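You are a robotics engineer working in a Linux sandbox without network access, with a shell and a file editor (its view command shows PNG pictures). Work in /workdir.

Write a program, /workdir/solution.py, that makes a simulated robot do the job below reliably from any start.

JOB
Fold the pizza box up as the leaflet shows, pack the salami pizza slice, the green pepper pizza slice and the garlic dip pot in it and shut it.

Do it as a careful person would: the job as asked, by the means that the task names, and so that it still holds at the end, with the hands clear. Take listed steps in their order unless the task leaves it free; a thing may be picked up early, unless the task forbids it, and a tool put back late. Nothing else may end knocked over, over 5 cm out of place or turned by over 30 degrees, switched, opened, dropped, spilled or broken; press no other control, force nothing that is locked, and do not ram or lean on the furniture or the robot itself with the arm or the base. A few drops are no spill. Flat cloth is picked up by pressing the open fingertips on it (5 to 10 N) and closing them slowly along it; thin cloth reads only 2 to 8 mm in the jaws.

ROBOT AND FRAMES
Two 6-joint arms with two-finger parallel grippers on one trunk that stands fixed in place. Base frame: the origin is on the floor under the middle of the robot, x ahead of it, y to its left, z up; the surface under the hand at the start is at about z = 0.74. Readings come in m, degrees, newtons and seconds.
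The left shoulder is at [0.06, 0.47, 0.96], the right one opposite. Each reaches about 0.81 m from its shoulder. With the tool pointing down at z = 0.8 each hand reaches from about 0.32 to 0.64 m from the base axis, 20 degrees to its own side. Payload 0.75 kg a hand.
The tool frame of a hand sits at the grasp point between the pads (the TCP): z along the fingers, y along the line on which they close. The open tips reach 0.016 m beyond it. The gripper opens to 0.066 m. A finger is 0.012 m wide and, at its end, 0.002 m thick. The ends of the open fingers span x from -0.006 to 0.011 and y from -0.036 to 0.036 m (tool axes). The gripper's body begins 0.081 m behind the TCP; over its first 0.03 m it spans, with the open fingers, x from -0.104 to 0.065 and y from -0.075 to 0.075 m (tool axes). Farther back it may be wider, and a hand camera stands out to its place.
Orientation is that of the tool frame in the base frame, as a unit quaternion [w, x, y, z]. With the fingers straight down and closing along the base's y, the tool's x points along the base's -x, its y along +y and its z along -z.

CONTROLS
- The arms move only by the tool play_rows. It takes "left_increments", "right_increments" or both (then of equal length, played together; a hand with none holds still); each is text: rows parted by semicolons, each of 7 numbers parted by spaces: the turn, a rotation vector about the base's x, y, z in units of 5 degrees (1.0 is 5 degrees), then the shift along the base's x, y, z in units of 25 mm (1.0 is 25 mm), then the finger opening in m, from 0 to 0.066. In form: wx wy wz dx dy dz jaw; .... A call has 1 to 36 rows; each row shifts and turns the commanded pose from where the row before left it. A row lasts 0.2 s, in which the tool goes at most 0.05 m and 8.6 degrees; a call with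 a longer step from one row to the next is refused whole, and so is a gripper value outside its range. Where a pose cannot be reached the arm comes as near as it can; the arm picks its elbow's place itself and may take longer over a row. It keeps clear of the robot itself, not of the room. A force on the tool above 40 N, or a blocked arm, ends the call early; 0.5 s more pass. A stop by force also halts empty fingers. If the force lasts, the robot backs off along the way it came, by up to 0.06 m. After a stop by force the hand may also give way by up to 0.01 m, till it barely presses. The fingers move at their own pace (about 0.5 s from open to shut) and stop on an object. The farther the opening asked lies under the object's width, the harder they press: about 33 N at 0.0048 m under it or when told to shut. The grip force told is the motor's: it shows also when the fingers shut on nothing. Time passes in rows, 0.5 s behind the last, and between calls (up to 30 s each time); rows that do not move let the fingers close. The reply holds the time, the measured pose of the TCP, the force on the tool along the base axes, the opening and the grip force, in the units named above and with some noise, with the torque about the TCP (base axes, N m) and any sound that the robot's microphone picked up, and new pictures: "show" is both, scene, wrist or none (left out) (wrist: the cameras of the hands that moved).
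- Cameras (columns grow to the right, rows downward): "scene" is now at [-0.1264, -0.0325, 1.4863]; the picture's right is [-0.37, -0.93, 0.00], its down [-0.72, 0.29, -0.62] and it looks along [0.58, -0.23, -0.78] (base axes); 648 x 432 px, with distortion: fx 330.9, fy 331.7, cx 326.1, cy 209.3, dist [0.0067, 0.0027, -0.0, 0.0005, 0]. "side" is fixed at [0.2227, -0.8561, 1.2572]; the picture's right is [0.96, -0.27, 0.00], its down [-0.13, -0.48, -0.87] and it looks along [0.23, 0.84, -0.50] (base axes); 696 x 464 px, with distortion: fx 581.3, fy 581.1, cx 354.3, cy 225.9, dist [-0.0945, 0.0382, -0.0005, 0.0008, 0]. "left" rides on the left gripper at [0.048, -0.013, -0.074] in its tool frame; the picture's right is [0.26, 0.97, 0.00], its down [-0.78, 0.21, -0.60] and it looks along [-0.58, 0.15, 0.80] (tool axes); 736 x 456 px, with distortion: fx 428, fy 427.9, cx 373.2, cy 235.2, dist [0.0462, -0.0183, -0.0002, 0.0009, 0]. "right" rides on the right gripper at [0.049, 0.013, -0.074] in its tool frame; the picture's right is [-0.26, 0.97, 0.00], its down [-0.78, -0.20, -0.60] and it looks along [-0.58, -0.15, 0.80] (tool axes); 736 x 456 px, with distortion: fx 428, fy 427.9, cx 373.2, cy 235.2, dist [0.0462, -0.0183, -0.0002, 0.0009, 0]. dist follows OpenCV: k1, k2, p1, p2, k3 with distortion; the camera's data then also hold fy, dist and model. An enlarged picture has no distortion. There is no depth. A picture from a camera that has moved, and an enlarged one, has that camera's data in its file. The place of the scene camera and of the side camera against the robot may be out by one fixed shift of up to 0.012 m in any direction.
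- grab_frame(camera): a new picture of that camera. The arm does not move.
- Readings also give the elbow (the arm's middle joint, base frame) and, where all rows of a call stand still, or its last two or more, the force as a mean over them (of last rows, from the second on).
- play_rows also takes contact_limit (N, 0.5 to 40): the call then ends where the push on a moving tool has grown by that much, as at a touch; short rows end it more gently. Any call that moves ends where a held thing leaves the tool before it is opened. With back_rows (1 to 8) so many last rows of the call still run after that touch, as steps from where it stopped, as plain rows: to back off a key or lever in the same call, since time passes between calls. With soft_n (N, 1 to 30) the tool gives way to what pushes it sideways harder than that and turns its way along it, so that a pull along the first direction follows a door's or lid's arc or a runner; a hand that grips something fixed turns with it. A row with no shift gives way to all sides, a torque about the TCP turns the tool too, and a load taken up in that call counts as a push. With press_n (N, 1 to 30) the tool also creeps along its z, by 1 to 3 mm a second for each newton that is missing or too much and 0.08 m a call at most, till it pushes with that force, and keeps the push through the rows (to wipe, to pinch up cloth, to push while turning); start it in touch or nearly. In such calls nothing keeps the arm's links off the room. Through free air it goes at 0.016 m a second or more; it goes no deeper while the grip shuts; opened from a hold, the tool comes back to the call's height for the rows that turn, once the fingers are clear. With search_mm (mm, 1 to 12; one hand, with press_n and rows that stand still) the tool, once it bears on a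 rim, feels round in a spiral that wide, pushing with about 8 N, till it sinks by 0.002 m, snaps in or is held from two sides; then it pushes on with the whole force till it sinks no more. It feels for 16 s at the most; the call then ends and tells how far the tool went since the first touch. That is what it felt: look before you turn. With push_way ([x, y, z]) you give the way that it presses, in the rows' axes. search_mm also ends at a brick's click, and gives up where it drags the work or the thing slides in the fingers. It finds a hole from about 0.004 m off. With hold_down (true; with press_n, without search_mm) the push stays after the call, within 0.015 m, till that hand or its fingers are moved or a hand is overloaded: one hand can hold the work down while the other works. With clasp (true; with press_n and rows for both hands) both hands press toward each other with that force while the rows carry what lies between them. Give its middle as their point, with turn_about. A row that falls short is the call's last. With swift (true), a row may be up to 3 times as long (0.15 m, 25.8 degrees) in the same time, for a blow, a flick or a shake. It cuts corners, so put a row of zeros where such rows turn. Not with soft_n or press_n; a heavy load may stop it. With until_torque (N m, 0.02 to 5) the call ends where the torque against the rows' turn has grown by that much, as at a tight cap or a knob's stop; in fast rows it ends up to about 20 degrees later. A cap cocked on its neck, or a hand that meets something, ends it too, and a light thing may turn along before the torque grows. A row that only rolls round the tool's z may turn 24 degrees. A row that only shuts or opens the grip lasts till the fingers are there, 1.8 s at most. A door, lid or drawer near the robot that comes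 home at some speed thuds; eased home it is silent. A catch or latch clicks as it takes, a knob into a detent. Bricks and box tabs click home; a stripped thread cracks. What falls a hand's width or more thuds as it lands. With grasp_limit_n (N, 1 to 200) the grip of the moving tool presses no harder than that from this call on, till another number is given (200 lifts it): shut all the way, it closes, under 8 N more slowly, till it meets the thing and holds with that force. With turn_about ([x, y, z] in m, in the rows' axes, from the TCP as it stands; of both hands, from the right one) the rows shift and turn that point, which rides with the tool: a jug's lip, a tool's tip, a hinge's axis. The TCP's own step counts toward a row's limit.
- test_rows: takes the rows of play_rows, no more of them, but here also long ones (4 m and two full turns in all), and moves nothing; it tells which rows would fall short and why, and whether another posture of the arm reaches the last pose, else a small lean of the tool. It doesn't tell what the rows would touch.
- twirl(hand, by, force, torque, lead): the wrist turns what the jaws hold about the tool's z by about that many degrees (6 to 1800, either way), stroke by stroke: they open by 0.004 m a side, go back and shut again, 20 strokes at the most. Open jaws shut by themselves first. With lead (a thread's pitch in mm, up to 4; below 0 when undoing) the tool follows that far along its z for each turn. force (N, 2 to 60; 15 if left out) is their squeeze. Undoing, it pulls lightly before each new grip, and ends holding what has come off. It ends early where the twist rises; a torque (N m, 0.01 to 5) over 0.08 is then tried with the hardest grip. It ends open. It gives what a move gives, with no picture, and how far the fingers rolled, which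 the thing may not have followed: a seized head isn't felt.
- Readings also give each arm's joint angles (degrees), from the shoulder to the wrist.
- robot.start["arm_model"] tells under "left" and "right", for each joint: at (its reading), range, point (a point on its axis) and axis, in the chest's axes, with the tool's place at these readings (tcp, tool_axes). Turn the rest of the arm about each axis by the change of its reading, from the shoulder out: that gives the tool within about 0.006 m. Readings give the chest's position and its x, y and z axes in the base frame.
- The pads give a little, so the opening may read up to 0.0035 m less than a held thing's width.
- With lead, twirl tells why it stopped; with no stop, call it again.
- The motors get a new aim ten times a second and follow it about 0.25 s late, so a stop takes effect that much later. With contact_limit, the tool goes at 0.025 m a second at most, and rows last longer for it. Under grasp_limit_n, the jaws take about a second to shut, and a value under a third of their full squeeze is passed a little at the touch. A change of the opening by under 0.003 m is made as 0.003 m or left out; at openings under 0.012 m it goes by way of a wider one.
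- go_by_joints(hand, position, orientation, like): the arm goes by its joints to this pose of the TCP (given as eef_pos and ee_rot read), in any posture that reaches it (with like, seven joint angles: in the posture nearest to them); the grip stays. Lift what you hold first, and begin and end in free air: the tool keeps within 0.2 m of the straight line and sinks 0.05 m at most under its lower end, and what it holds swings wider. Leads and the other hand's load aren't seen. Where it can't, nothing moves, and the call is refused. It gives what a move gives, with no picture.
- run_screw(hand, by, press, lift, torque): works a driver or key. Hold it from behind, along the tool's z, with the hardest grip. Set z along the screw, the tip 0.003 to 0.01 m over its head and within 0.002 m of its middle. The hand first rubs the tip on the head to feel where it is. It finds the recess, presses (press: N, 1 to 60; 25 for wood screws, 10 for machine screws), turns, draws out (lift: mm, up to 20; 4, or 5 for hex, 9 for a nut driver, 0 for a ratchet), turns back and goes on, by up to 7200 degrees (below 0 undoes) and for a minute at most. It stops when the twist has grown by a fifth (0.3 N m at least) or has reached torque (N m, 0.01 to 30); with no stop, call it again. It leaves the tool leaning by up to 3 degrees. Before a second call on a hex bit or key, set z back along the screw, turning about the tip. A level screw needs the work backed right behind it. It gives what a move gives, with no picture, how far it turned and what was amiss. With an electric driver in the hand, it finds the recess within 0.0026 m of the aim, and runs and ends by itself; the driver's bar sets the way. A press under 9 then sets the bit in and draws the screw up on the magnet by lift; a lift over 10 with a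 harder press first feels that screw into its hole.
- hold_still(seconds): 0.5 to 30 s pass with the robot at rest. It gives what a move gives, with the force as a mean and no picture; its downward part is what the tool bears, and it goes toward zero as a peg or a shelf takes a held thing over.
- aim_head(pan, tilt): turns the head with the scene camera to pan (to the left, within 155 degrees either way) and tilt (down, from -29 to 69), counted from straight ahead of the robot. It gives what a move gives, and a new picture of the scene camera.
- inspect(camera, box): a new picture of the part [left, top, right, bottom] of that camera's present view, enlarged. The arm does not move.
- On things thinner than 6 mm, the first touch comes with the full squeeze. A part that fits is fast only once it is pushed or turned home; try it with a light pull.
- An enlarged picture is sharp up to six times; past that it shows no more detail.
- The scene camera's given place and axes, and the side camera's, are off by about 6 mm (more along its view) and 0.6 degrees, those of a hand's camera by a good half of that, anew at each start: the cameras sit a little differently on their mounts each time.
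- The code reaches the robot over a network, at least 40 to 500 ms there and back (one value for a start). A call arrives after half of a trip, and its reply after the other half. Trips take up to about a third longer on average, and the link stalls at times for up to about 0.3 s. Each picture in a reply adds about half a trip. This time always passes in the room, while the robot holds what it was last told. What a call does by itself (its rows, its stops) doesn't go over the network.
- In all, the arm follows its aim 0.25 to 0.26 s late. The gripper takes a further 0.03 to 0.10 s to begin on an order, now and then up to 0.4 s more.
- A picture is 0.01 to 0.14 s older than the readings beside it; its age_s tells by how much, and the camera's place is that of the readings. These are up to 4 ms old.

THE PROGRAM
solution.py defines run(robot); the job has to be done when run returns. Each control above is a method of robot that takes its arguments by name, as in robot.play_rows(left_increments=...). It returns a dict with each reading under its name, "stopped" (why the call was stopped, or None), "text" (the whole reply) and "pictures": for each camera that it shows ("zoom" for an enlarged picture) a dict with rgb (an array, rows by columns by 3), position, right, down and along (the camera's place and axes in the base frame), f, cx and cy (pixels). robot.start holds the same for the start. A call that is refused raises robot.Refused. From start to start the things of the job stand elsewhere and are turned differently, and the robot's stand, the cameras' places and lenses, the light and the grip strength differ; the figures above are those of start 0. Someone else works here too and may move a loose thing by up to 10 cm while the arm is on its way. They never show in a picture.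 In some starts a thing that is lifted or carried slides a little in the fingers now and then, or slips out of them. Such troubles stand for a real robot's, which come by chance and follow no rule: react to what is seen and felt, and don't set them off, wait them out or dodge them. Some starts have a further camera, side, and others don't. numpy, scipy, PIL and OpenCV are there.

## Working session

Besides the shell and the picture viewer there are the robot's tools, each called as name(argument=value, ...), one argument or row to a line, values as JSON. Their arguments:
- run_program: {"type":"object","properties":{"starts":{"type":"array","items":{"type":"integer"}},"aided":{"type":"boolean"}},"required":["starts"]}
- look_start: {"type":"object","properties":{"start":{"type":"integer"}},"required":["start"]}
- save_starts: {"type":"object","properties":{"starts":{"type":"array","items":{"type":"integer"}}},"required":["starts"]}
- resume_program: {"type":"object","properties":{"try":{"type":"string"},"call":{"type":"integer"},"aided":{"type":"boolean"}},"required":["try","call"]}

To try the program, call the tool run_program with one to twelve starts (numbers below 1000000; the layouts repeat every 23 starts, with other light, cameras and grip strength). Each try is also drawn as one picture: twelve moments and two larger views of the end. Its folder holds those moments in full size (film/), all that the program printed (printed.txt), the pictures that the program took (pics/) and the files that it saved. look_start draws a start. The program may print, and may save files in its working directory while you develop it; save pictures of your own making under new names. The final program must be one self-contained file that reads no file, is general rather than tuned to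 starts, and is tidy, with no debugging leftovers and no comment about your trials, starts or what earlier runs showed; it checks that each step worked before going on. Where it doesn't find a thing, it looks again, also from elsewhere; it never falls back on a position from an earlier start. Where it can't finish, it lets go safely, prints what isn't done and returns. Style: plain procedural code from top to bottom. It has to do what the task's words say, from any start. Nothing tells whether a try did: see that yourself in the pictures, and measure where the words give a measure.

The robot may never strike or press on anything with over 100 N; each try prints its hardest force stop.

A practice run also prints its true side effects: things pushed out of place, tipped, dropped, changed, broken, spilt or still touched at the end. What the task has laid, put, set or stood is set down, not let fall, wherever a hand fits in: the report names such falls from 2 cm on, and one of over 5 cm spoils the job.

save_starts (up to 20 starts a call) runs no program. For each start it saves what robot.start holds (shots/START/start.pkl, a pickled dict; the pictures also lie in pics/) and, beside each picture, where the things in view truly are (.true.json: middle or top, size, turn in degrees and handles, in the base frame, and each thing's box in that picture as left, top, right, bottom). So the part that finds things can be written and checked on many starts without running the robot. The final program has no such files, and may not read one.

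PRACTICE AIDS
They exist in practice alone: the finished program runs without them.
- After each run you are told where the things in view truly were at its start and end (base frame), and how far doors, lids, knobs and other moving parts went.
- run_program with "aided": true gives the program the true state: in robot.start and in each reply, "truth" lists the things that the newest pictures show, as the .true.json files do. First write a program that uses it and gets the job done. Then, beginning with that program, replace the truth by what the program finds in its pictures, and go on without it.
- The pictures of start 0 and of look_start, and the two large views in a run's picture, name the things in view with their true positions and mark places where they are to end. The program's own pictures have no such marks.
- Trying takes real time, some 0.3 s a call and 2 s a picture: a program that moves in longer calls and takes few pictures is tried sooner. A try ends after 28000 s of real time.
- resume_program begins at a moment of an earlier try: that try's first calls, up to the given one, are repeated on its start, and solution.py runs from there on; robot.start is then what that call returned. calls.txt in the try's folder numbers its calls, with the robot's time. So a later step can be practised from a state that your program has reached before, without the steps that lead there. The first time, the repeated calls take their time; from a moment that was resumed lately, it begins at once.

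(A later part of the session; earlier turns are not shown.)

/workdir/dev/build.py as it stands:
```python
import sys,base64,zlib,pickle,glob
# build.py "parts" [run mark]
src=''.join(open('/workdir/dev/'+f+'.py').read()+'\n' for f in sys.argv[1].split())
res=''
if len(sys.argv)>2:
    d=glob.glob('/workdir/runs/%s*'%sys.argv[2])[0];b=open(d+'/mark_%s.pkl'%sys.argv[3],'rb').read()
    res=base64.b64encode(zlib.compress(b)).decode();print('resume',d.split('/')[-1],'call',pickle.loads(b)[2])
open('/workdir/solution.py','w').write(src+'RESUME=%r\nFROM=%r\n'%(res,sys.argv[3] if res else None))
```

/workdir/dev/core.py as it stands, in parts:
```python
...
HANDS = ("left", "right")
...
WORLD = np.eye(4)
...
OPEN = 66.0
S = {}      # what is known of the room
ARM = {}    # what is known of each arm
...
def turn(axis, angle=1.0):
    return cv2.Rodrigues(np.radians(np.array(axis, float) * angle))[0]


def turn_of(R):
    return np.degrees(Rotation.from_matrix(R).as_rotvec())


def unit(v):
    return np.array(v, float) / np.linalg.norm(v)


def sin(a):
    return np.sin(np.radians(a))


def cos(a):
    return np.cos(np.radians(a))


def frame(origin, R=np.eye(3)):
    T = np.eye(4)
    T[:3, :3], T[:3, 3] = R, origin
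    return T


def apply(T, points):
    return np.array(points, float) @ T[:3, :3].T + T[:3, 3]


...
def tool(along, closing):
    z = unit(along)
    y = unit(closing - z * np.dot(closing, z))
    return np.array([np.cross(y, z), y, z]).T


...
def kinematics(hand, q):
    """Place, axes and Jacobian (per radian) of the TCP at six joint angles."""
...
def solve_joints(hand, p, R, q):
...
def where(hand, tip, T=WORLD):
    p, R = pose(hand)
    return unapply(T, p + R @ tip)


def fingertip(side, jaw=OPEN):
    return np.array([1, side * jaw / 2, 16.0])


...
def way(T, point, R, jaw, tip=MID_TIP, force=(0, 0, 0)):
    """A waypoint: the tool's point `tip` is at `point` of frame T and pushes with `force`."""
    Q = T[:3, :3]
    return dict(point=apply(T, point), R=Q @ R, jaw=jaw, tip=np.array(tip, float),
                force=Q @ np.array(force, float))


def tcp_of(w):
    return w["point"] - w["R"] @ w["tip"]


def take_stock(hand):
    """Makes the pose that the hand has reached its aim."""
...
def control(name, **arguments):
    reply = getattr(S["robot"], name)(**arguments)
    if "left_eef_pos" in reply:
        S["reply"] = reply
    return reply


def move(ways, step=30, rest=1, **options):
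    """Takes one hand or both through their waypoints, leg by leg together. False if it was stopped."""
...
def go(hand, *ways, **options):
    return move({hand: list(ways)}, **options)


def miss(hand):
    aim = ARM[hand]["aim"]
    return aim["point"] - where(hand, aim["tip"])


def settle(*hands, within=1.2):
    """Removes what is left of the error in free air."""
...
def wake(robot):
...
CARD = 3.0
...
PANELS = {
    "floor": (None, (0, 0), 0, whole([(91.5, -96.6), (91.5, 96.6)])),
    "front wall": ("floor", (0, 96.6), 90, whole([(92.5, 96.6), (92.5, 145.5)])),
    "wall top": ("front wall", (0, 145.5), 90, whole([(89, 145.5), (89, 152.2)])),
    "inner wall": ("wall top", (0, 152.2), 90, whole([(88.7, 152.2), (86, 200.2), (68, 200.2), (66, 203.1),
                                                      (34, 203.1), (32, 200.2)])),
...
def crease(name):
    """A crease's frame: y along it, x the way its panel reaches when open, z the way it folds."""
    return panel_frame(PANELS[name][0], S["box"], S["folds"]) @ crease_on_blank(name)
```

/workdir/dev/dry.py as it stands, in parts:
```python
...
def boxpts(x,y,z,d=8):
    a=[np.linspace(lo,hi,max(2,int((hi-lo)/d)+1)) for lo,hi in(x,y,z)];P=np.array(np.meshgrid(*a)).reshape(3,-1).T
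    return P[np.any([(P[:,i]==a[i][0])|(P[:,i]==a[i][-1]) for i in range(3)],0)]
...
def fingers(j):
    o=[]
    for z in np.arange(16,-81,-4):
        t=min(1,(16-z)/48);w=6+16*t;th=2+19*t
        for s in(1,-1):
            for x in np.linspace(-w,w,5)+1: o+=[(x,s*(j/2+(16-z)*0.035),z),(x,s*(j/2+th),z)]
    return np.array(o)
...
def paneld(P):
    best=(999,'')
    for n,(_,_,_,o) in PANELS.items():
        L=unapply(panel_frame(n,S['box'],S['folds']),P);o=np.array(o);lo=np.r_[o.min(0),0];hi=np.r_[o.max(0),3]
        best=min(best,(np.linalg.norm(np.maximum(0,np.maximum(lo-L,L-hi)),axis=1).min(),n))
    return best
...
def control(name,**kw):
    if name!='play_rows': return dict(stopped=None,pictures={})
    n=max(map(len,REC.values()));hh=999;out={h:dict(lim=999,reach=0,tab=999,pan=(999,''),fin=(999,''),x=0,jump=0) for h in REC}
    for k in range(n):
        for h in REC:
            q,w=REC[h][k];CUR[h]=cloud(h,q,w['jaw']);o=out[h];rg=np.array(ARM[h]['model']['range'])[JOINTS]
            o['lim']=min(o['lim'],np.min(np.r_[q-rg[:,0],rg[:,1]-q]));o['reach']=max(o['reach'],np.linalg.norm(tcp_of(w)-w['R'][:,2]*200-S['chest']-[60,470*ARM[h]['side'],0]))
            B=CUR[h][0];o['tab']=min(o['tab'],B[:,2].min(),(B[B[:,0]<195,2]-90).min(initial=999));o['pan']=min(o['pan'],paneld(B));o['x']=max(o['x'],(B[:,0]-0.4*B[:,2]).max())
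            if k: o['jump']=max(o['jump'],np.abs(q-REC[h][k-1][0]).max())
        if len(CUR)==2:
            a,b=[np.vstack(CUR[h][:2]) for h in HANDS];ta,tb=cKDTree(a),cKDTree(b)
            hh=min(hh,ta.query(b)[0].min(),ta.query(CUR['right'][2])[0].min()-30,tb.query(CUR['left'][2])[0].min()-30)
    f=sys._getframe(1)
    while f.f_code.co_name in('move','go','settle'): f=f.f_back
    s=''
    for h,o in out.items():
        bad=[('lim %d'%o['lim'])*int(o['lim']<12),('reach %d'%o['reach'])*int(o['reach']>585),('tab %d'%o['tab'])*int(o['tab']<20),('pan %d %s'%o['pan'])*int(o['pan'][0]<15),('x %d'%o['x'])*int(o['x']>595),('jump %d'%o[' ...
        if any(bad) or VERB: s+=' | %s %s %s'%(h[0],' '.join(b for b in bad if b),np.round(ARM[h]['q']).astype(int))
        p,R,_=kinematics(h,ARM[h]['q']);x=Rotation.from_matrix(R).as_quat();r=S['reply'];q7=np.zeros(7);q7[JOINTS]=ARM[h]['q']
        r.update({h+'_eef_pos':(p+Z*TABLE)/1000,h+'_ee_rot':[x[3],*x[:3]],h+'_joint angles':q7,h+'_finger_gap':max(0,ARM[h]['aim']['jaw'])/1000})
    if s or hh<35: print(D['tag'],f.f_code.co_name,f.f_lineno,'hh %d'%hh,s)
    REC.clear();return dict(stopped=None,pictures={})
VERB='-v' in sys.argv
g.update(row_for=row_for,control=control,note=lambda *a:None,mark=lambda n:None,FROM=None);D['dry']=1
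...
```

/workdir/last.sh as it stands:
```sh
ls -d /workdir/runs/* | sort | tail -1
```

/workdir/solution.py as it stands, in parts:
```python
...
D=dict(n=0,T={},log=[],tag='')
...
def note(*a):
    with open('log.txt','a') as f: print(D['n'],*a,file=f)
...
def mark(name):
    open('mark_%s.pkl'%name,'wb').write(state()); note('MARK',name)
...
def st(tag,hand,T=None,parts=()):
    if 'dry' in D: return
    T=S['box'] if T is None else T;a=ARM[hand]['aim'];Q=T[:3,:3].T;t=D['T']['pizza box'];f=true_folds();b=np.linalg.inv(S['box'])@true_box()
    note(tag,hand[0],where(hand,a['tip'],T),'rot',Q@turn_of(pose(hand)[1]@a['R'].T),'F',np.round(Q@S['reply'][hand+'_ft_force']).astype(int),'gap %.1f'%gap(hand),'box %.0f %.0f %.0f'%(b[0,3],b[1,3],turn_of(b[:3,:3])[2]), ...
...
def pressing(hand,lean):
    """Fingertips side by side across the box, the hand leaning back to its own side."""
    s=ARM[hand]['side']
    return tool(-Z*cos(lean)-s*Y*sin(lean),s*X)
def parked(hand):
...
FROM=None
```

```bash
cd /workdir/dev; python3 - <<'E'
s=open('core.py').read()
s=s.replace('''def miss(hand):''','''def swing(hand, w):
    """Waypoints to w through free air, by the joints, so that the wrist stays within its range."""
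    start = ARM[hand]["q"]
    end = solve_joints(hand, tcp_of(w), w["R"], [45, 20, 90, 0, 60, 0])
    end[5] = (end[5] + 180) % 360 - 180
    count = int(np.abs(end - start).max() / 20) + 1
    low = min(tcp_of(w)[2], tcp_of(ARM[hand]["aim"])[2])
    ways = []
    for k in range(1, count):
        p, R, _ = kinematics(hand, start + (end - start) * k / count)
        ways.append(way(WORLD, [p[0], p[1], max(p[2], low)], R, w["jaw"], np.zeros(3)))
    return ways + [w]


def travel(hand, w, *then, **options):
    return go(hand, *swing(hand, w), *then, **options)


def miss(hand):''')
open('core.py','w').write(s)
s=open('dry.py').read()
s=s.replace("('move','go','settle')","('move','go','settle','travel')").replace("f.f_lineno,","f.f_lineno-OFF,").replace("VERB='-v'","OFF=open('/workdir/solution.py').read().split('def set_offsets')[0].count('\\n');VERB='-v'")
open('dry.py','w').write(s)
E
cat > t1.py <<'E'
def set_offsets():
    if 'dry' in D: return
    for h,o in(('left',[0.78,-0.08,0.5,-2.61,-1.04,3.45]),('right',[-0.99,-0.01,-0.7,1.95,2.1,-2.27])):
        ARM[h]['offset']=np.array(o);sent=ARM[h]['sent'];take_stock(h);ARM[h]['sent']=sent
look=aided_look
def other_hand(hand): return HANDS[hand=='left']
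def reaching(hand,point,least=10):
    """Tool axes that lean in the arm's own plane, as far as the reach asks for."""
    out=(point-S['chest']-np.array(ARM[hand]['model']['point'][1])*1000)*[1,1,0]
    lean=np.degrees(np.arcsin(np.clip((np.linalg.norm(out)-540)/216,sin(least),0.75)))
    return tool(unit(out)*sin(lean)-Z*cos(lean),np.cross(Z,out))
def parked(hand):
    p=np.array([300,430*ARM[hand]['side'],190.])
    return way(WORLD,p,reaching(hand,p,0),OPEN)
def on_card(hand,spot,height,force=(0,0,0),T=None,jaw=OPEN):
    T=S['box'] if T is None else T
    return way(T,[*spot,height],T[:3,:3].T@reaching(hand,apply(T,[*spot,0])),jaw,(6,0,16),force)
def clear(*hands):
    move({h:[dict(ARM[h]['aim'],point=ARM[h]['aim']['point']*[1,1,0]+Z*max(110,ARM[h]['aim']['point'][2]),force=np.zeros(3))] for h in hands},rest=0)
    move({h:swing(h,parked(h)) for h in hands})
def slide_to(x,y,spots={'left':(0,20),'right':(0,-237)}):
    D['tag']='slide'
    goal=frame([x,y,0])
    move({h:swing(h,on_card(h,spots[h],110)) for h in HANDS},rest=0)
    move({h:[on_card(h,spots[h],12)] for h in HANDS});settle(*HANDS,within=3)
    move({h:[on_card(h,spots[h],CARD),on_card(h,spots[h],CARD,-9*Z)] for h in HANDS},step=5)
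    move({h:[on_card(h,spots[h],CARD,-9*Z,goal)] for h in HANDS},step=8,rest=2)
    move({h:[on_card(h,spots[h],CARD,T=goal),on_card(h,spots[h],20,T=goal)] for h in HANDS},step=10,rest=0)
    S['box']=goal;clear(*HANDS)
def scoop(lean,cant,side):
    """Tool axes in a crease's frame: the jaws close across the crease."""
    up=X*sin(lean)+Z*cos(lean)
    return tool(-up*cos(cant)-Y*sin(cant),side*(X*cos(lean)-Z*sin(lean)))
def raise_flap(name,hand,spot,length,along,cant,side,lean=10,push=10,need=5,press=22):
    D['tag']=name
    other=other_hand(hand);C=crease(name)@frame([0,along,0]);ps=[name]
    R=scoop(lean,cant,side);tip=fingertip(side)+X*6*np.sign(-R[2,0])*min(1,abs(cant)/5)
    Q=S['box'][:3,:3].T@C[:3,:3]
    def holder(F=np.zeros(3),down=press): return on_card(other,spot,CARD,-down*Z-Q@(F*[1,1,0])*0.7)
    def at(a,r,F): 
        out=X*cos(a)+Z*sin(a);return way(C,out*r+(Z*cos(a)-X*sin(a))*-CARD/2,R,OPEN,tip,F)
    travel(other,on_card(other,spot,110),on_card(other,spot,12))
    travel(hand,way(C,[length+5,0,110],R,OPEN,tip),way(C,[length+5,0,8],R,OPEN,tip))
    settle(*HANDS)
    move({hand:[ARM[hand]['aim'],at(0,length+5,-4*Z)],other:[on_card(other,spot,CARD),holder()]},step=4,show='scene');st('down',hand,C,ps);st('hold',other)
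    F=-push*X-3*Z
    move({hand:[at(0,length,F)],other:[holder(F)]},step=2,show='both');st('edge',hand,C,ps)
    for arc in([0,5,10],[15,20,25],[30,35,40,45]):
        Fs=[-push*(X*cos(a)+Z*sin(a))+need*min(1,a/15)*(Z*cos(a)-X*sin(a)) for a in arc]
        move({hand:[at(a,length,F) for a,F in zip(arc,Fs)],other:[holder(F) for F in Fs]},step=5,show='both');st('lift %d'%arc[-1],hand,C,ps)
    move({hand:[at(45,length,0*Z),way(C,[length+10,0,40],R,OPEN,tip)],other:[holder(down=10)]},step=10,show='both');st('off',hand,C,ps);st('hold',other)
    clear(hand);clear(other)
def main():
    if not FROM:
        set_offsets()
        r=control('aim_head',pan=5,tilt=55)
        if 'dry' not in D: S['cams']['scene']={a:b for a,b in r['pictures']['scene'].items() if a!='rgb'}
        look();slide_to(425,115);look();note(S['box'][:2,3],turn_of(S['box'][:3,:3]));mark('placed')
    raise_flap('near side','right',(0,10),49.1,20,20,1);look()
    slide_to(370,115);look();note(S['box'][:2,3],turn_of(S['box'][:3,:3]))
    raise_flap('far side','left',(0,-20),49.1,10,20,-1);look()
E
python3 build.py "core hooks t1" && python3 dry.py -v
```

```text
slide slide_to 24 hh 72  | l  [41 28 88  0 54  0] | r  [45 31 84  0 56  0]
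slide slide_to 25 hh 88  | l  [41 38 92  0 40  0] | r  [45 41 87  0 42  0]
slide slide_to 26 hh 88  | l  [41 39 92  0 39  0] | r  [45 42 87  0 41  0]
slide slide_to 27 hh 87  | l  [43 40 91  0 39  0] | r  [44 41 89  0 41  0]
slide slide_to 28 hh 87  | l  [43 38 91  0 41  0] | r  [44 39 89  0 43  0]
slide clear 19 hh 87  | l  [43 28 88  0 54  0] | r  [44 30 85  0 55  0]
slide clear 20 hh 138  | l  [  9 -17 130   0  67   0] | r  [  9 -17 130   0  67   0]
near side raise_flap 42 hh 419  | l  [43 40 89  0 41  0]
near side raise_flap 43 hh 0  | r  [ 67  53  64  -1  41 -25]
near side raise_flap 45 hh 1  | r  [ 67  54  64  -1  40 -25] | l  [43 41 89  0 40  0]
near side raise_flap 47 hh 1  | r  [ 66  54  63  -1  40 -25] | l  [43 41 89  0 40  0]
near side raise_flap 50 hh 1  | r  [ 66  54  63  -1  41 -25] | l  [43 41 89  0 40  0]
near side raise_flap 50 hh 0  | r  [ 66  53  62  -1  43 -26] | l  [43 41 89  0 40  0]
near side raise_flap 50 hh 0  | r  [ 65  52  60   0  45 -27] | l  [43 41 89  0 40  0]
near side raise_flap 51 hh 0  | r  [ 67  49  64  -1  44 -24] | l  [43 41 89  0 40  0]
near side clear 19 hh 1  | r  [ 67  44  61  -1  53 -24]
near side clear 20 hh 11  | r  [  9 -17 130   0  67   0]
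near side clear 19 hh 419  | l  [43 30 86  0 55  0]
near side clear 20 hh 440  | l  [  9 -17 130   0  67   0]
slide slide_to 24 hh 87  | l  [43 28 88  0 54  0] | r  [44 30 85  0 55  0]
slide slide_to 25 hh 87  | l  [43 39 91  0 40  0] | r  [44 40 89  0 42  0]
slide slide_to 26 hh 87  | l  [43 40 91  0 39  0] | r  [44 41 89  0 41  0]
slide slide_to 27 hh 79  | l  [ 47  34 102   0  34   0] | r  [ 48  36 100   0  35   0]
slide slide_to 28 hh 79  | l  [ 47  32 102   0  36   0] | r  [48 33 99  0 37  0]
slide clear 19 hh 79  | l  [47 22 99  0 49  0] | r  [48 23 96  0 50  0]
slide clear 20 hh 129  | l  [  9 -17 130   0  67   0] | r  [  9 -17 130   0  67   0]
far side raise_flap 42 hh 207  | r  [61 55 63  0 33  0]
far side raise_flap 43 hh 8  | l  [ 31  51  67  25  62 110]
far side raise_flap 45 hh 11  | l  [ 31  53  67  26  61 110] | r  [61 56 63  0 33  0]
far side raise_flap 47 hh 8  | l  [ 31  52  69  26  60 110] | r  [61 56 63  0 33  0]
far side raise_flap 50 hh 6  | l  [ 31  51  69  26  61 110] | r  [61 56 63  0 33  0]
far side raise_flap 50 hh 3  | l  [ 32  49  70  26  61 111] | r  [61 56 63  0 33  0]
far side raise_flap 50 hh 1  | l  [ 32  46  73  26  61 111] | r  [61 56 63  0 33  0]
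far side raise_flap 51 hh 2  | l  [ 31  49  65  24  66 112] | r  [61 56 63  0 33  0]
far side clear 19 hh 25  | l  [ 31  44  62  23  74 116]
far side clear 20 hh 30  | l  [  9 -17 130   0  67   0]
far side clear 19 hh 207  | r  [61 46 60  0 45  0]
far side clear 20 hh 231  | r  [  9 -17 130   0  67   0]
```

```bash
cd /workdir/dev; cat > plan.py <<'E'
import sys
src=open('/workdir/dev/dry.py').read().split('def control')[0]
exec(src)
class Rb: start=st0
wake(Rb)
BODY=np.vstack([boxpts((-30,30),(-75,75),(-105,-81),12),boxpts((-110,-30),(-25,25),(-135,-81),12),boxpts((40,65),(-20,20),(-90,-64),12),boxpts((-30,30),(-30,30),(-230,-105),20)])
FC={}
def cl(h,w):
    q=solve_joints(h,tcp_of(w),w['R'],[45,30,80,0,50,0]);q[5]=(q[5]+180)%360-180
    p,R,_=kinematics(h,q);m=ARM[h]['model'];wr=p-R[:,2]*200
    Q=turn(unit(m['axis'][0]),q[0]-m['at'][0]);sh=np.array(m['point'][1])*1000
    e=S['chest']+sh+Q@turn(unit(m['axis'][1]),q[1]-m['at'][1])@(np.array(m['point'][3])*1000-sh)
    if w['jaw'] not in FC: FC[w['jaw']]=fingers(w['jaw'])[::7]
    B=BODY@R.T+p;F=FC[w['jaw']]@R.T+p
    marg=min((62-q[1])*3+20,(160-abs(q[5]))+20,(abs(q[4])-12)*3+20,B[:,2].min()-5,620-(B[:,0]-.4*B[:,2]).max(),(B[B[:,0]<195,2]-90).min(initial=99),40-100*np.linalg.norm(p-tcp_of(w)))
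    return dict(B=B,A=np.vstack([B,F]),arm=np.linspace(e,wr,10),marg=marg,q=q)
def dist(a,b):
    if 't' not in a: a['t']=cKDTree(a['A'])
    return min(a['t'].query(b['A'])[0].min(),a['t'].query(b['arm'])[0].min()-30,np.linalg.norm(b['A'][::3,None]-a['arm'],axis=2).min()-30)
def leaning(az,lean,roll): return turn(Z,az)@turn(Y,-lean)@turn(Z,roll)@tool(-Z,Y)
def best(name,hand,ws,spots,top=4,jaw=0):
    o=HANDS[hand=='left'];L=[cl(hand,w) for w in ws];lm=min(min(c['marg'],paneld(c['B'])[0]+5) for c in L)
    res=[];s=ARM[o]['side']
    for spot in spots:
      for az in(-180,-135,-90,-60,-30,0,45):
        for lean in(10,20,30,40):
          for roll in range(-135,181,45):
            key=(o,spot,az,lean,roll,tuple(S['box'][:2,3]))
            if key not in HC: c=cl(o,way(S['box'],[*spot,3],leaning(az*s,lean,roll*s),jaw));c['marg']=min(c['marg'],paneld(c['B'])[0]+5) if c['marg']>15 else 0;HC[key]=c
            c=HC[key]
            if c['marg']<20: continue
            res.append((int(min(dist(a,c) for a in L)),int(c['marg']),spot,az*s,lean,roll*s,np.round(c['q']).astype(int).tolist()))
    res.sort(key=lambda r:-min(r[0],r[1]*2));print(name,'lifter margin %d'%lm,np.round(L[0]['q']).astype(int))
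    for r in res[:top]: print('    ',r)
HC={}
def lifts(name,length,along,cant,side,lean=10,top=70):
    C=crease(name)@frame([0,along,0]);R=scoop(lean,cant,side)
    return [way(C,(X*cos(a)+Z*sin(a))*r,R,OPEN,fingertip(side)) for a,r in((0,length),(top,length-8))]
if __name__=='__main__':
    S['folds']={p:0 for p in PANELS};S['box']=frame([425,115,0])
    for cant,side in((10,1),(20,1),(20,-1)): best('near %d %d'%(cant,side),'right',lifts('near side',49,10,cant,side),[(0,0)])
    S['folds']['near side']=90;S['box']=frame([370,115,0])
    for cant,side in((10,-1),(20,-1),(20,1)): best('far %d %d'%(cant,side),'left',lifts('far side',49,10,cant,side),[(0,0)])
E
time python3 plan.py
```

```text
near 10 1 lifter margin 8 [ 68  63  44  -6  60 -21]
     (30, 21, (0, 0), -135, 40, 45, [29, 56, 68, 40, 73, -79])
     (29, 24, (0, 0), -135, 40, -90, [29, 56, 69, 40, 73, 146])
     (29, 24, (0, 0), -135, 40, 90, [29, 56, 68, 40, 74, -34])
     (14, 33, (0, 0), -135, 30, -135, [32, 52, 72, 32, 67, 106])
near 20 1 lifter margin 39 [ 66  55  61  -1  41 -25]
     (40, 21, (0, 0), -135, 40, 45, [29, 56, 68, 40, 73, -79])
     (37, 24, (0, 0), -135, 40, -90, [29, 56, 69, 40, 73, 146])
     (37, 24, (0, 0), -135, 40, 90, [29, 56, 68, 40, 74, -34])
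     (25, 33, (0, 0), -135, 30, -135, [32, 52, 72, 32, 67, 106])
near 20 -1 lifter margin 25 [ 66  55  62  -1  41 155]
     (39, 21, (0, 0), -135, 40, 45, [29, 56, 68, 40, 73, -79])
     (35, 24, (0, 0), -135, 40, -90, [29, 56, 69, 40, 73, 146])
     (35, 24, (0, 0), -135, 40, 90, [29, 56, 68, 40, 74, -34])
     (23, 33, (0, 0), -135, 30, -135, [32, 52, 72, 32, 67, 106])
far 10 -1 lifter margin 39 [ 34  54  61  15  68 119]
     (8, 20, (0, 0), 90, 30, -180, [57, 62, 51, 23, 43, 133])
     (7, 20, (0, 0), 90, 30, 90, [57, 62, 51, 23, 43, -137])
     (6, 21, (0, 0), 90, 40, 45, [55, 59, 63, 44, 32, -112])
     (6, 24, (0, 0), 90, 40, -90, [55, 59, 62, 44, 32, 23])
far 20 -1 lifter margin 38 [ 31  51  70  26  59 109]
     (16, 21, (0, 0), 90, 40, 45, [55, 59, 63, 44, 32, -112])
     (16, 24, (0, 0), 90, 40, -90, [55, 59, 62, 44, 32, 23])
     (12, 20, (0, 0), 90, 30, -180, [57, 62, 51, 23, 43, 133])
     (6, 20, (0, 0), 90, 30, 90, [57, 62, 51, 23, 43, -137])
far 20 1 lifter margin 39 [ 31  51  70  26  60 -71]
     (19, 21, (0, 0), 90, 40, 45, [55, 59, 63, 44, 32, -112])
     (16, 24, (0, 0), 90, 40, -90, [55, 59, 62, 44, 32, 23])
     (9, 20, (0, 0), 90, 30, -180, [57, 62, 51, 23, 43, 133])
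     (6, 20, (0, 0), 90, 30, 90, [57, 62, 51, 23, 43, -137])
real	0m3.346s
user	0m3.407s
sys	0m0.083s
```

```bash
cd /workdir/dev; cat > p2.py <<'E'
from plan import *
S['folds']={p:0 for p in PANELS};S['box']=frame([425,115,0])
for al in(20,): 
  for sp in((0,30),(0,45)): best('near %d'%al,'right',lifts('near side',49,al,20,1),[sp],3)
S['folds']['near side']=90;S['box']=frame([370,115,0])
for al,cant in((20,20),(30,20),(20,30),(40,10)):
  for sp in((0,-40),(-15,-40)): best('far %d %d'%(al,cant),'left',lifts('far side',49,al,cant,-1),[sp],3)
E
time python3 p2.py
```

```text
near 20 lifter margin 39 [ 66  53  65  -1  39 -26]
     (48, 33, (0, 30), -135, 30, 135, [29, 50, 77, 32, 66, 13])
     (62, 24, (0, 30), -135, 40, -90, [26, 53, 74, 40, 72, 142])
     (62, 24, (0, 30), -135, 40, 90, [26, 54, 73, 40, 73, -38])
near 20 lifter margin 39 [ 66  53  65  -1  39 -26]
     (54, 33, (0, 45), -135, 30, 135, [28, 48, 80, 32, 65, 11])
     (53, 33, (0, 45), -135, 30, -135, [28, 48, 80, 32, 65, 101])
     (52, 34, (0, 45), -135, 30, -90, [28, 48, 80, 32, 65, 146])
far 20 20 lifter margin 39 [ 30  50  72  26  59 108]
     (54, 24, (0, -40), 90, 40, -90, [53, 53, 75, 53, 29, 10])
     (44, 31, (0, -40), 90, 30, 90, [55, 55, 67, 29, 37, -145])
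     (43, 33, (0, -40), 90, 30, -90, [55, 55, 66, 29, 37, 35])
far 20 20 lifter margin 39 [ 30  50  72  26  59 108]
     (49, 26, (-15, -40), 90, 30, -180, [56, 53, 70, 29, 35, 125])
     (48, 31, (-15, -40), 90, 30, 90, [56, 53, 70, 29, 35, -145])
     (48, 25, (-15, -40), 90, 30, -135, [56, 53, 70, 29, 35, 80])
far 30 20 lifter margin 39 [ 29  49  74  26  58 106]
     (52, 26, (0, -40), 90, 30, -180, [55, 55, 67, 29, 37, 125])
     (50, 31, (0, -40), 90, 30, 90, [55, 55, 67, 29, 37, -145])
     (48, 33, (0, -40), 90, 30, -90, [55, 55, 66, 29, 37, 35])
far 30 20 lifter margin 39 [ 29  49  74  26  58 106]
     (57, 31, (-15, -40), 90, 30, 90, [56, 53, 70, 29, 35, -145])
     (56, 27, (-15, -40), 60, 20, 135, [62, 55, 63, -1, 42, -133])
     (57, 26, (-15, -40), 90, 30, -180, [56, 53, 70, 29, 35, 125])
far 20 30 lifter margin 25 [27 49 78 40 54 95]
     (55, 31, (0, -40), 90, 30, 90, [55, 55, 67, 29, 37, -145])
     (54, 32, (0, -40), 90, 30, 45, [55, 55, 66, 28, 37, -100])
     (54, 33, (0, -40), 90, 30, -90, [55, 55, 66, 29, 37, 35])
far 20 30 lifter margin 25 [27 49 78 40 54 95]
     (57, 31, (-15, -40), 90, 30, 90, [56, 53, 70, 29, 35, -145])
     (53, 27, (-15, -40), 60, 20, 135, [62, 55, 63, -1, 42, -133])
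     (54, 26, (-15, -40), 90, 30, -180, [56, 53, 70, 29, 35, 125])
far 40 10 lifter margin 39 [ 31  51  68  15  65 115]
     (55, 26, (0, -40), 90, 30, -180, [55, 55, 67, 29, 37, 125])
     (53, 24, (0, -40), 90, 40, -90, [53, 53, 75, 53, 29, 10])
     (44, 31, (0, -40), 90, 30, 90, [55, 55, 67, 29, 37, -145])
far 40 10 lifter margin 39 [ 31  51  68  15  65 115]
     (55, 31, (-15, -40), 90, 30, 90, [56, 53, 70, 29, 35, -145])
     (56, 27, (-15, -40), 60, 20, 135, [62, 55, 63, -1, 42, -133])
     (60, 26, (-15, -40), 90, 30, -180, [56, 53, 70, 29, 35, 125])
real	0m3.891s
user	0m4.030s
sys	0m0.064s
```

```bash
cd /workdir/dev; python3 - <<'E'
s=open('t1.py').read()
s=s.replace("""    return way(T,[*spot,height],T[:3,:3].T@reaching(hand,apply(T,[*spot,0])),jaw,(6,0,16),force)""","""    s=ARM[hand]['side']
    return way(T,[*spot,height],tool(-Z*cos(30)-s*Y*sin(30),s*X),jaw,(6,0,16),force)""")
s=s.replace("'right',(0,10),49.1,20,20,1","'right',(0,45),49.1,20,20,1").replace("'left',(0,-20),49.1,10,20,-1","'left',(0,-40),49.1,25,20,-1")
open('t1.py','w').write(s)
E
python3 build.py "core hooks t1" && python3 dry.py
```

```text
near side raise_flap 44 hh 34 
near side raise_flap 51 hh 32 
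near side raise_flap 51 hh 26 
near side raise_flap 51 hh 21 
near side raise_flap 52 hh 21 
far side raise_flap 44 hh 34 
far side raise_flap 51 hh 33 
far side raise_flap 51 hh 27 
far side raise_flap 51 hh 21 
far side raise_flap 52 hh 21 
```

run_program(
  starts=[15],
  aided=true,
)

```text
start 15: the program ran to its end; ended at 131 s after 50 calls; force stops 0; side effects: none; picture: runs/011_start15/film.png
truly, at the start (base frame, m): pizza box middle [0.431, 0.124, 0.741], turned 178.0 degrees; salami pizza slice middle [0.611, -0.359, 0.762], turned 92.0 degrees; pizza box inside top [0.431, 0.122, 0.743], turned 178.0 degrees; green pepper pizza slice middle [0.526, -0.368, 0.762], turned 101.0 degrees; garlic dip pot middle [0.439, -0.378, 0.763], turned -83.0 degrees; pizza board middle [0.526, -0.368, 0.746], turned -83.0 degrees; pizza box right back ear middle [0.311, 0.007, 0.741], turned to 0.0 degrees (shut 90.0, open 0.0); pizza box right side middle [0.315, 0.127, 0.741], turned to 0.0 degrees (shut 90.0, open 0.0); pizza box back wall middle [0.427, 0.003, 0.741], turned to -0.0 degrees (shut 90.0, open 0.0); pizza box lid flap middle [0.421, -0.225, 0.741], turned to 0.0 degrees (shut 90.0, open 0.0); pizza box right lid wing middle [0.318, -0.114, 0.741], turned to 0.0 degrees (shut 90.0, open 0.0); pizza box lid middle [0.424, -0.113, 0.741], turned to 0.0 degrees (shut 90.0, open 0.0); pizza box right front ear middle [0.319, 0.25, 0.741], turned to -0.0 degrees (shut 90.0, open 0.0); pizza box left back ear middle [0.543, 0.0, 0.741], turned to 0.0 degrees (shut 90.0, open 0.0); pizza box left side middle [0.547, 0.12, 0.741], turned to 0.0 degrees (shut 90.0, open 0.0); pizza box front wall middle [0.435, 0.245, 0.741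], turned to -0.0 degrees (shut 90.0, open 0.0)
truly, at the end (base frame, m): pizza box middle [0.387, 0.117, 0.742], turned 180.0 degrees; salami pizza slice middle [0.611, -0.359, 0.762], turned 92.0 degrees; pizza box inside top [0.387, 0.115, 0.743], turned 180.0 degrees; green pepper pizza slice middle [0.526, -0.368, 0.762], turned 101.0 degrees; garlic dip pot middle [0.439, -0.378, 0.763], turned -83.0 degrees; pizza box inner wall middle [0.387, 0.293, 0.742], turned to -0.0 degrees (shut 90.0, open 0.0); pizza box wall top middle [0.387, 0.266, 0.742], turned to -0.0 degrees (shut 90.0, open 0.0); pizza box right front ear middle [0.271, 0.24, 0.742], turned to 0.0 degrees (shut 90.0, open 0.0); pizza box front wall middle [0.387, 0.238, 0.742], turned to 0.0 degrees (shut 90.0, open 0.0); pizza box lid flap middle [0.386, -0.232, 0.742], turned to 0.0 degrees (shut 90.0, open 0.0); pizza board middle [0.526, -0.368, 0.746], turned -83.0 degrees; pizza box left front ear middle [0.503, 0.239, 0.744], turned to 0.0 degrees (shut 90.0, open 0.0); pizza box right lid wing middle [0.28, -0.123, 0.742], turned to 0.0 degrees (shut 90.0, open 0.0); pizza box right side middle [0.271, 0.117, 0.742], turned to 0.0 degrees (shut 90.0, open 0.0); pizza box lid middle [0.386, -0.121, 0.741], turned to -0.0 degrees (shut 90.0, open 0.0); pizza box left lid wing middle [0.492, -0.124, 0.742], turned to 0.0 degrees (shut 90.0, open 0.0)
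truly, parts that move: pizza box right back ear turns from 90 (shut) to 0 (open) degrees: 0 at the start, 0 to 0 on the way, 0 at the end; pizza box right side turns from 90 (shut) to 0 (open) degrees: 0 at the start, 0 to 11.4 on the way, 0 at the end; pizza box back wall turns from 90 (shut) to 0 (open) degrees: -0 at the start, -0 to -0 on the way, 0 at the end; pizza box lid flap turns from 90 (shut) to 0 (open) degrees: 0 at the start, 0 to 0 on the way, 0 at the end; pizza box right lid wing turns from 90 (shut) to 0 (open) degrees: 0 at the start, 0 to 0 on the way, 0 at the end; pizza box lid turns from 90 (shut) to 0 (open) degrees: 0 at the start, 0 to 0 on the way, -0 at the end; pizza box right front ear turns from 90 (shut) to 0 (open) degrees: -0 at the start, -0 to -0 on the way, 0 at the end; pizza box left back ear turns from 90 (shut) to 0 (open) degrees: 0 at the start, 0 to 0 on the way, 0 at the end
```

```bash
cd /workdir; d=$(./last.sh); cat $d/log.txt
```

```text
10 [432. 123.] [ 0.  0. -2.]
10 MARK placed
16 down r [53.4  0.7 -1.5] rot [ 0.1  0.1 -0.1] F [ 5 14  8] gap 66.0 box 0 -1 -0  0.0
16 hold l [ 0.7 44.2  4.3] rot [ 0.1 -0.1 -0.5] F [ 0  0 26] gap 66.0 box 0 -1 -0 
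17 edge r [47.9  1.8 -0.9] rot [0.4 0.7 1.1] F [17 16 10] gap 66.0 box 0 -1 -0  -0.0
18 lift 10 r [47.7  2.2  0.4] rot [0.6 0.6 0.6] F [ 8 -8 -7] gap 66.0 box 0 -1 1  1.7
19 lift 25 r [47.1  2.2  9.1] rot [0.9 0.7 1.2] F [11 -4 -8] gap 66.0 box 0 -1 1  11.4
20 lift 45 r [-19.4  27.4  23.1] rot [ 1.4  2.3 -3.4] F [ 0 -1 -5] gap 66.0 box 0 -1 1  0.0
21 off r [57.5  3.5 34.4] rot [0.6 0.  0.2] F [ -7 -16  -4] gap 66.0 box 0 -1 1  0.0
21 hold l [ 0.7 43.8  4.5] rot [ 0.1 -0.  -0.6] F [-5  2 15] gap 65.7 box 0 -1 1 
34 [389. 119.] [0. 0. 0.]
40 down l [53.   0.8 -2.2] rot [-0.1 -0.1 -0.3] F [-3  2  8] gap 65.7 box 0 0 0  0.0
40 hold r [  1.6 -38.3   4.3] rot [ 0.3 -0.7  0.4] F [ 4  4 22] gap 65.7 box 0 0 0 
41 edge l [48.9  0.7 -2. ] rot [-0.3 -0.1  0.2] F [21 -6  0] gap 66.0 box 0 0 0  -0.0
42 lift 10 l [48.4  1.1  5. ] rot [-0.2  0.2  0.7] F [16 -3 -8] gap 66.0 box 0 0 0  7.9
43 lift 25 l [45.7  1.8 15.6] rot [-0.2  0.2  0.9] F [22 -5 -7] gap 66.0 box 0 0 0  20.7
44 lift 45 l [  5.3 -16.3  18.4] rot [ 1.   3.2 -2.6] F [ 7 -5 -5] gap 66.0 box 0 0 0  5.1
45 off l [57.1 -0.4 39.7] rot [-0.1  0.3 -0. ] F [-14   7   3] gap 66.0 box 0 0 0  5.1
45 hold r [  1.4 -38.2   4.5] rot [ 0.2 -0.7  0.3] F [ 1  0 14] gap 66.0 box 0 0 0 
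50 END {'far side': 5.1}
```

```bash
cd /workdir/dev; python3 - <<'E'
s=open('t1.py').read()
a=s.index("    for arc in([0,5,10]");b=s.index("    move({hand:[at(45,length,0*Z)")
s=s[:a]+"""    for a in range(3,61,3):
        F=-push*(X*cos(a)+Z*sin(a))+need*min(1,a/15)*(Z*cos(a)-X*sin(a))
        move({hand:[at(a,length,F)],other:[holder(F)]},step=5,rest=0,show='wrist' if a%9==0 else 'none');st('lift %d'%a,hand,C,ps)
        p=where(hand,tip,C)
        if np.hypot(p[0],p[2])<length-8: break
"""+s[b:]
s=s[:s.index("    raise_flap('near side'")]+"""    raise_flap('near side','right',(0,45),49.1,20,20,1,need=7);look()
    raise_flap('far side','left',(0,-40),49.1,25,20,-1,push=15,need=7);look()
"""
open('t1.py','w').write(s)
E
python3 build.py "core hooks t1" 011 placed
```

```text
resume 011_start15 call 10
```

resume_program(
  try="011_start15",
  call=10,
  aided=true,
)

```text
start 15: the program ran to its end; ended at 145 s after 66 calls; force stops 0; side effects: none; picture: runs/012_start15/film.png
truly, at the start (base frame, m): pizza box middle [0.431, 0.124, 0.741], turned 178.0 degrees; salami pizza slice middle [0.611, -0.359, 0.762], turned 92.0 degrees; pizza box inside top [0.431, 0.122, 0.743], turned 178.0 degrees; green pepper pizza slice middle [0.526, -0.368, 0.762], turned 101.0 degrees; garlic dip pot middle [0.439, -0.378, 0.763], turned -83.0 degrees; pizza board middle [0.526, -0.368, 0.746], turned -83.0 degrees; pizza box right back ear middle [0.311, 0.007, 0.741], turned to 0.0 degrees (shut 90.0, open 0.0); pizza box right side middle [0.315, 0.127, 0.741], turned to 0.0 degrees (shut 90.0, open 0.0); pizza box back wall middle [0.427, 0.003, 0.741], turned to -0.0 degrees (shut 90.0, open 0.0); pizza box lid flap middle [0.421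, -0.225, 0.741], turned to 0.0 degrees (shut 90.0, open 0.0); pizza box right lid wing middle [0.318, -0.114, 0.741], turned to 0.0 degrees (shut 90.0, open 0.0); pizza box lid middle [0.424, -0.113, 0.741], turned to 0.0 degrees (shut 90.0, open 0.0); pizza box right front ear middle [0.319, 0.25, 0.741], turned to -0.0 degrees (shut 90.0, open 0.0); pizza box left back ear middle [0.543, 0.0, 0.741], turned to 0.0 degrees (shut 90.0, open 0.0); pizza box left side middle [0.547, 0.12, 0.741], turned to 0.0 degrees (shut 90.0, open 0.0); pizza box front wall middle [0.435, 0.245, 0.741], turned to -0.0 degrees (shut 90.0, open 0.0)
truly, at the end (base frame, m): pizza box middle [0.428, 0.122, 0.742], turned 179.0 degrees; salami pizza slice middle [0.611, -0.359, 0.762], turned 92.0 degrees; pizza box inside top [0.428, 0.12, 0.743], turned 179.0 degrees; green pepper pizza slice middle [0.526, -0.368, 0.762], turned 101.0 degrees; garlic dip pot middle [0.439, -0.378, 0.763], turned -83.0 degrees; pizza box right front ear middle [0.317, 0.245, 0.754], turned to 0.0 degrees (shut 90.0, open 0.0); pizza box inner wall middle [0.43, 0.298, 0.742], turned to -0.0 degrees (shut 90.0, open 0.0); pizza box wall top middle [0.43, 0.271, 0.742], turned to -0.0 degrees (shut 90.0, open 0.0); pizza board middle [0.526, -0.368, 0.746], turned -83.0 degrees; pizza box front wall middle [0.43, 0.243, 0.742], turned to 0.0 degrees (shut 90.0, open 0.0); pizza box lid flap middle [0.425, -0.227, 0.742], turned to 0.0 degrees (shut 90.0, open 0.0); pizza box left front ear middle [0.542, 0.243, 0.754], turned to 0.0 degrees (shut 90.0, open 0.0); pizza box right side middle [0.316, 0.123, 0.754], turned to 30.6 degrees (shut 90.0, open 0.0); pizza box right lid wing middle [0.32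, -0.118, 0.742], turned to 0.0 degrees (shut 90.0, open 0.0); pizza box lid middle [0.426, -0.116, 0.741], turned to -0.0 degrees (shut 90.0, open 0.0); pizza box left lid wing middle [0.532, -0.12, 0.742], turned to 0.0 degrees (shut 90.0, open 0.0)
truly, parts that move: pizza box right back ear turns from 90 (shut) to 0 (open) degrees: 0 at the start, 0 to 0 on the way, 0 at the end; pizza box right side turns from 90 (shut) to 0 (open) degrees: 0 at the start, 0 to 48.4 on the way, 30.6 at the end; pizza box back wall turns from 90 (shut) to 0 (open) degrees: -0 at the start, -0 to -0 on the way, -0 at the end; pizza box lid flap turns from 90 (shut) to 0 (open) degrees: 0 at the start, 0 to 0 on the way, 0 at the end; pizza box right lid wing turns from 90 (shut) to 0 (open) degrees: 0 at the start, 0 to 0 on the way, 0 at the end; pizza box lid turns from 90 (shut) to 0 (open) degrees: 0 at the start, 0 to 0 on the way, -0 at the end; pizza box right front ear turns from 90 (shut) to 0 (open) degrees: -0 at the start, -0 to -0 on the way, 0 at the end; pizza box left back ear turns from 90 (shut) to 0 (open) degrees: 0 at the start, 0 to 0 on the way, 0 at the end
```

```bash
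cd /workdir; d=$(./last.sh); cat $d/log.txt
```

```text
16 down r [54.6  0.5 -1.5] rot [ 0.1 -0.1  0.4] F [4 9 8] gap 66.0 box 0 0 -0  0.0
16 hold l [ 0.2 44.3  4.3] rot [-0.   0.1 -0.1] F [-5  3 27] gap 66.0 box 0 0 -0 
17 edge r [48.1  1.8 -1.1] rot [0.7 0.6 1. ] F [13  8  8] gap 66.0 box 0 0 -0  -0.0
18 lift 3 r [48.2  1.8 -0.6] rot [0.8 0.5 1.1] F [11  1 -6] gap 66.0 box 0 0 -0  0.5
19 lift 6 r [48.1  1.8 -0.1] rot [0.8 0.5 1.1] F [  5 -18  -8] gap 66.0 box 0 0 -0  1.1
20 lift 9 r [48.2  1.8  3.5] rot [0.8 0.5 1.1] F [10 -3 -8] gap 66.0 box 0 0 -0  5.1
21 lift 12 r [47.9  1.7  4.7] rot [0.8 0.7 1.2] F [ 8 -9 -8] gap 66.0 box 0 0 -0  6.4
22 lift 15 r [47.5  1.7  7.2] rot [0.8 0.6 1. ] F [12  0 -8] gap 66.0 box 0 0 1  9.5
23 lift 18 r [47.4  1.9  8.7] rot [0.8 0.7 1.3] F [  9 -10 -10] gap 66.0 box 0 0 1  11.2
24 lift 21 r [46.9  2.2 11. ] rot [0.9 0.4 1.1] F [11 -1 -9] gap 66.0 box 0 0 1  14.2
25 lift 24 r [46.9  2.3 11.7] rot [0.9 0.4 1.1] F [11 -2 -9] gap 66.0 box 0 0 1  15.1
26 lift 27 r [46.5  2.2 12.9] rot [0.9 0.4 0.9] F [11 -6 -9] gap 66.0 box 0 0 1  16.2
27 lift 30 r [45.6  2.1 15.2] rot [0.9 0.6 1.1] F [  9 -11  -7] gap 66.0 box 0 0 1  19.3
28 lift 33 r [44.6  2.2 18.2] rot [1.1 0.6 1. ] F [13  1 -6] gap 66.0 box 0 0 1  23.0
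29 lift 36 r [43.9  2.2 20.1] rot [1.1 0.6 1.1] F [13 -2 -7] gap 66.0 box 0 0 1  25.1
30 lift 39 r [42.1  2.2 22.8] rot [1.  0.9 1.4] F [13 -3 -5] gap 66.0 box 0 0 1  29.2
31 lift 42 r [41.2  2.2 24.8] rot [0.9 0.8 1.4] F [14  2 -4] gap 66.0 box 0 0 1  31.3
32 lift 45 r [38.   2.5 29.6] rot [1.1 0.7 1.3] F [14  3 -1] gap 66.0 box 0 0 1  38.3
33 lift 48 r [32.2  2.2 35.8] rot [0.5 1.  0.9] F [11 -4  1] gap 66.0 box 0 0 1  48.4
34 lift 51 r [-34.1  26.7  45.4] rot [ 0.1  3.1 -4.2] F [ 6 13  1] gap 66.0 box 0 0 1  30.6
35 lift 54 r [-30.   27.7  39.8] rot [ 1.   2.6 -3.8] F [ 9 15  2] gap 66.0 box 0 0 1  30.6
36 lift 57 r [-30.1  27.2  37. ] rot [ 1.   2.6 -3.7] F [4 7 3] gap 66.0 box 0 0 1  30.6
37 lift 60 r [-29.   28.2  34.1] rot [ 1.6  2.3 -3.3] F [ 8 15  2] gap 66.0 box 0 0 1  30.6
38 off r [59.   1.9 36.3] rot [ 0.5 -0.1  0.3] F [ -6 -18  -5] gap 66.0 box 0 0 1  30.6
38 hold l [ 0.4 43.9  4.4] rot [ 0.   0.1 -0.4] F [-3  2 17] gap 66.0 box 0 0 1 
49 down l [53.2 -0.3 -2.5] rot [ 0.  -0.1 -0.3] F [-2  1  6] gap 65.7 box 0 0 0  0.0
49 hold r [  1.  -39.2   4.4] rot [ 0.4 -0.6  0.6] F [10 10 26] gap 65.7 box 0 0 0 
50 edge l [48.9  0.4 -1.9] rot [-0.2 -0.   0.3] F [31 -7 -2] gap 66.0 box 0 0 0  0.0
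51 lift 3 l [48.6  0.6 -0.5] rot [-0.3  0.1  0.4] F [18  0 -5] gap 66.0 box 0 0 0  1.6
52 lift 6 l [48.3  1.   2.5] rot [-0.3  0.2  0.5] F [22 -2 -6] gap 66.0 box 0 0 0  5.1
53 lift 9 l [47.8  1.2  6.3] rot [-0.3  0.2  0.5] F [32 -6 -5] gap 66.0 box 0 0 0  9.5
54 lift 12 l [47.5  1.6  8.2] rot [-0.2  0.3  0.7] F [27 -4 -7] gap 66.0 box 0 0 0  11.8
55 lift 15 l [46.7  1.5 10.1] rot [-0.2  0.3  0.8] F [19  0 -6] gap 66.0 box 0 0 0  14.2
56 lift 18 l [45.3  1.6 14.5] rot [-0.4  0.4  0.8] F [29 -5 -5] gap 66.0 box 0 0 0  19.7
57 lift 21 l [44.7  1.8 15.7] rot [-0.4  0.6  0.9] F [15  1 -4] gap 66.0 box -1 -0 0  21.4
58 lift 24 l [43.9  2.  18.7] rot [-0.3  0.7  0.8] F [28 -4 -3] gap 66.0 box -1 -0 0  24.7
59 lift 27 l [42.   1.9 21.9] rot [-0.3  0.9  0.8] F [30 -5 -2] gap 66.0 box -1 -0 0  29.3
60 lift 30 l [41.   1.9 23.7] rot [-0.4  0.8  0.9] F [30 -5 -1] gap 66.0 box -1 -0 0  31.5
61 lift 33 l [40.7  1.9 24.4] rot [-0.4  0.8  0.9] F [15  2  0] gap 66.0 box -1 -0 0  32.5
62 lift 36 l [39.2  1.8 26.5] rot [-0.4  0.9  0.7] F [26 -3  0] gap 66.0 box -1 -0 0  35.6
63 lift 39 l [36.8  1.9 29.8] rot [-0.3  1.   0.6] F [27 -3  3] gap 66.0 box -1 -0 0  40.3
64 lift 42 l [35.5  1.7 31.5] rot [-0.3  0.9  0.8] F [22 -2  3] gap 66.0 box -1 -0 0  43.0
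65 lift 45 l [33.   1.7 33.9] rot [-0.2  1.   0.8] F [25 -3  4] gap 66.0 box -1 -0 0  47.2
66 lift 48 l [31.2  1.9 35.8] rot [-0.1  0.9  0.8] F [25 -2  5] gap 66.0 box -1 -0 0  50.1
67 lift 51 l [28.2  2.  38. ] rot [-0.   1.   0.5] F [24 -3  6] gap 66.0 box -1 -0 0  54.4
68 lift 54 l [26.2  2.  39.5] rot [-0.   0.9  0.5] F [22 -2  6] gap 66.0 box -1 -0 0  57.5
69 lift 57 l [24.3  1.9 40.6] rot [0.1 1.  0.5] F [23 -3  8] gap 66.0 box -1 -0 0  60.2
70 lift 60 l [22.1  1.9 41.8] rot [0.  1.  0.2] F [20 -2  7] gap 66.0 box -1 -0 0  63.1
71 off l [56.4 -0.6 40.4] rot [ 0.   0.2 -0.1] F [-18   8   1] gap 66.0 box -1 -0 0  31.9
71 hold r [  0.5 -39.1   4.6] rot [ 0.1 -0.5  0.8] F [-4 -5 13] gap 66.0 box -1 -0 0 
76 END {'far side': 31.9, 'near side': 30.6}
```

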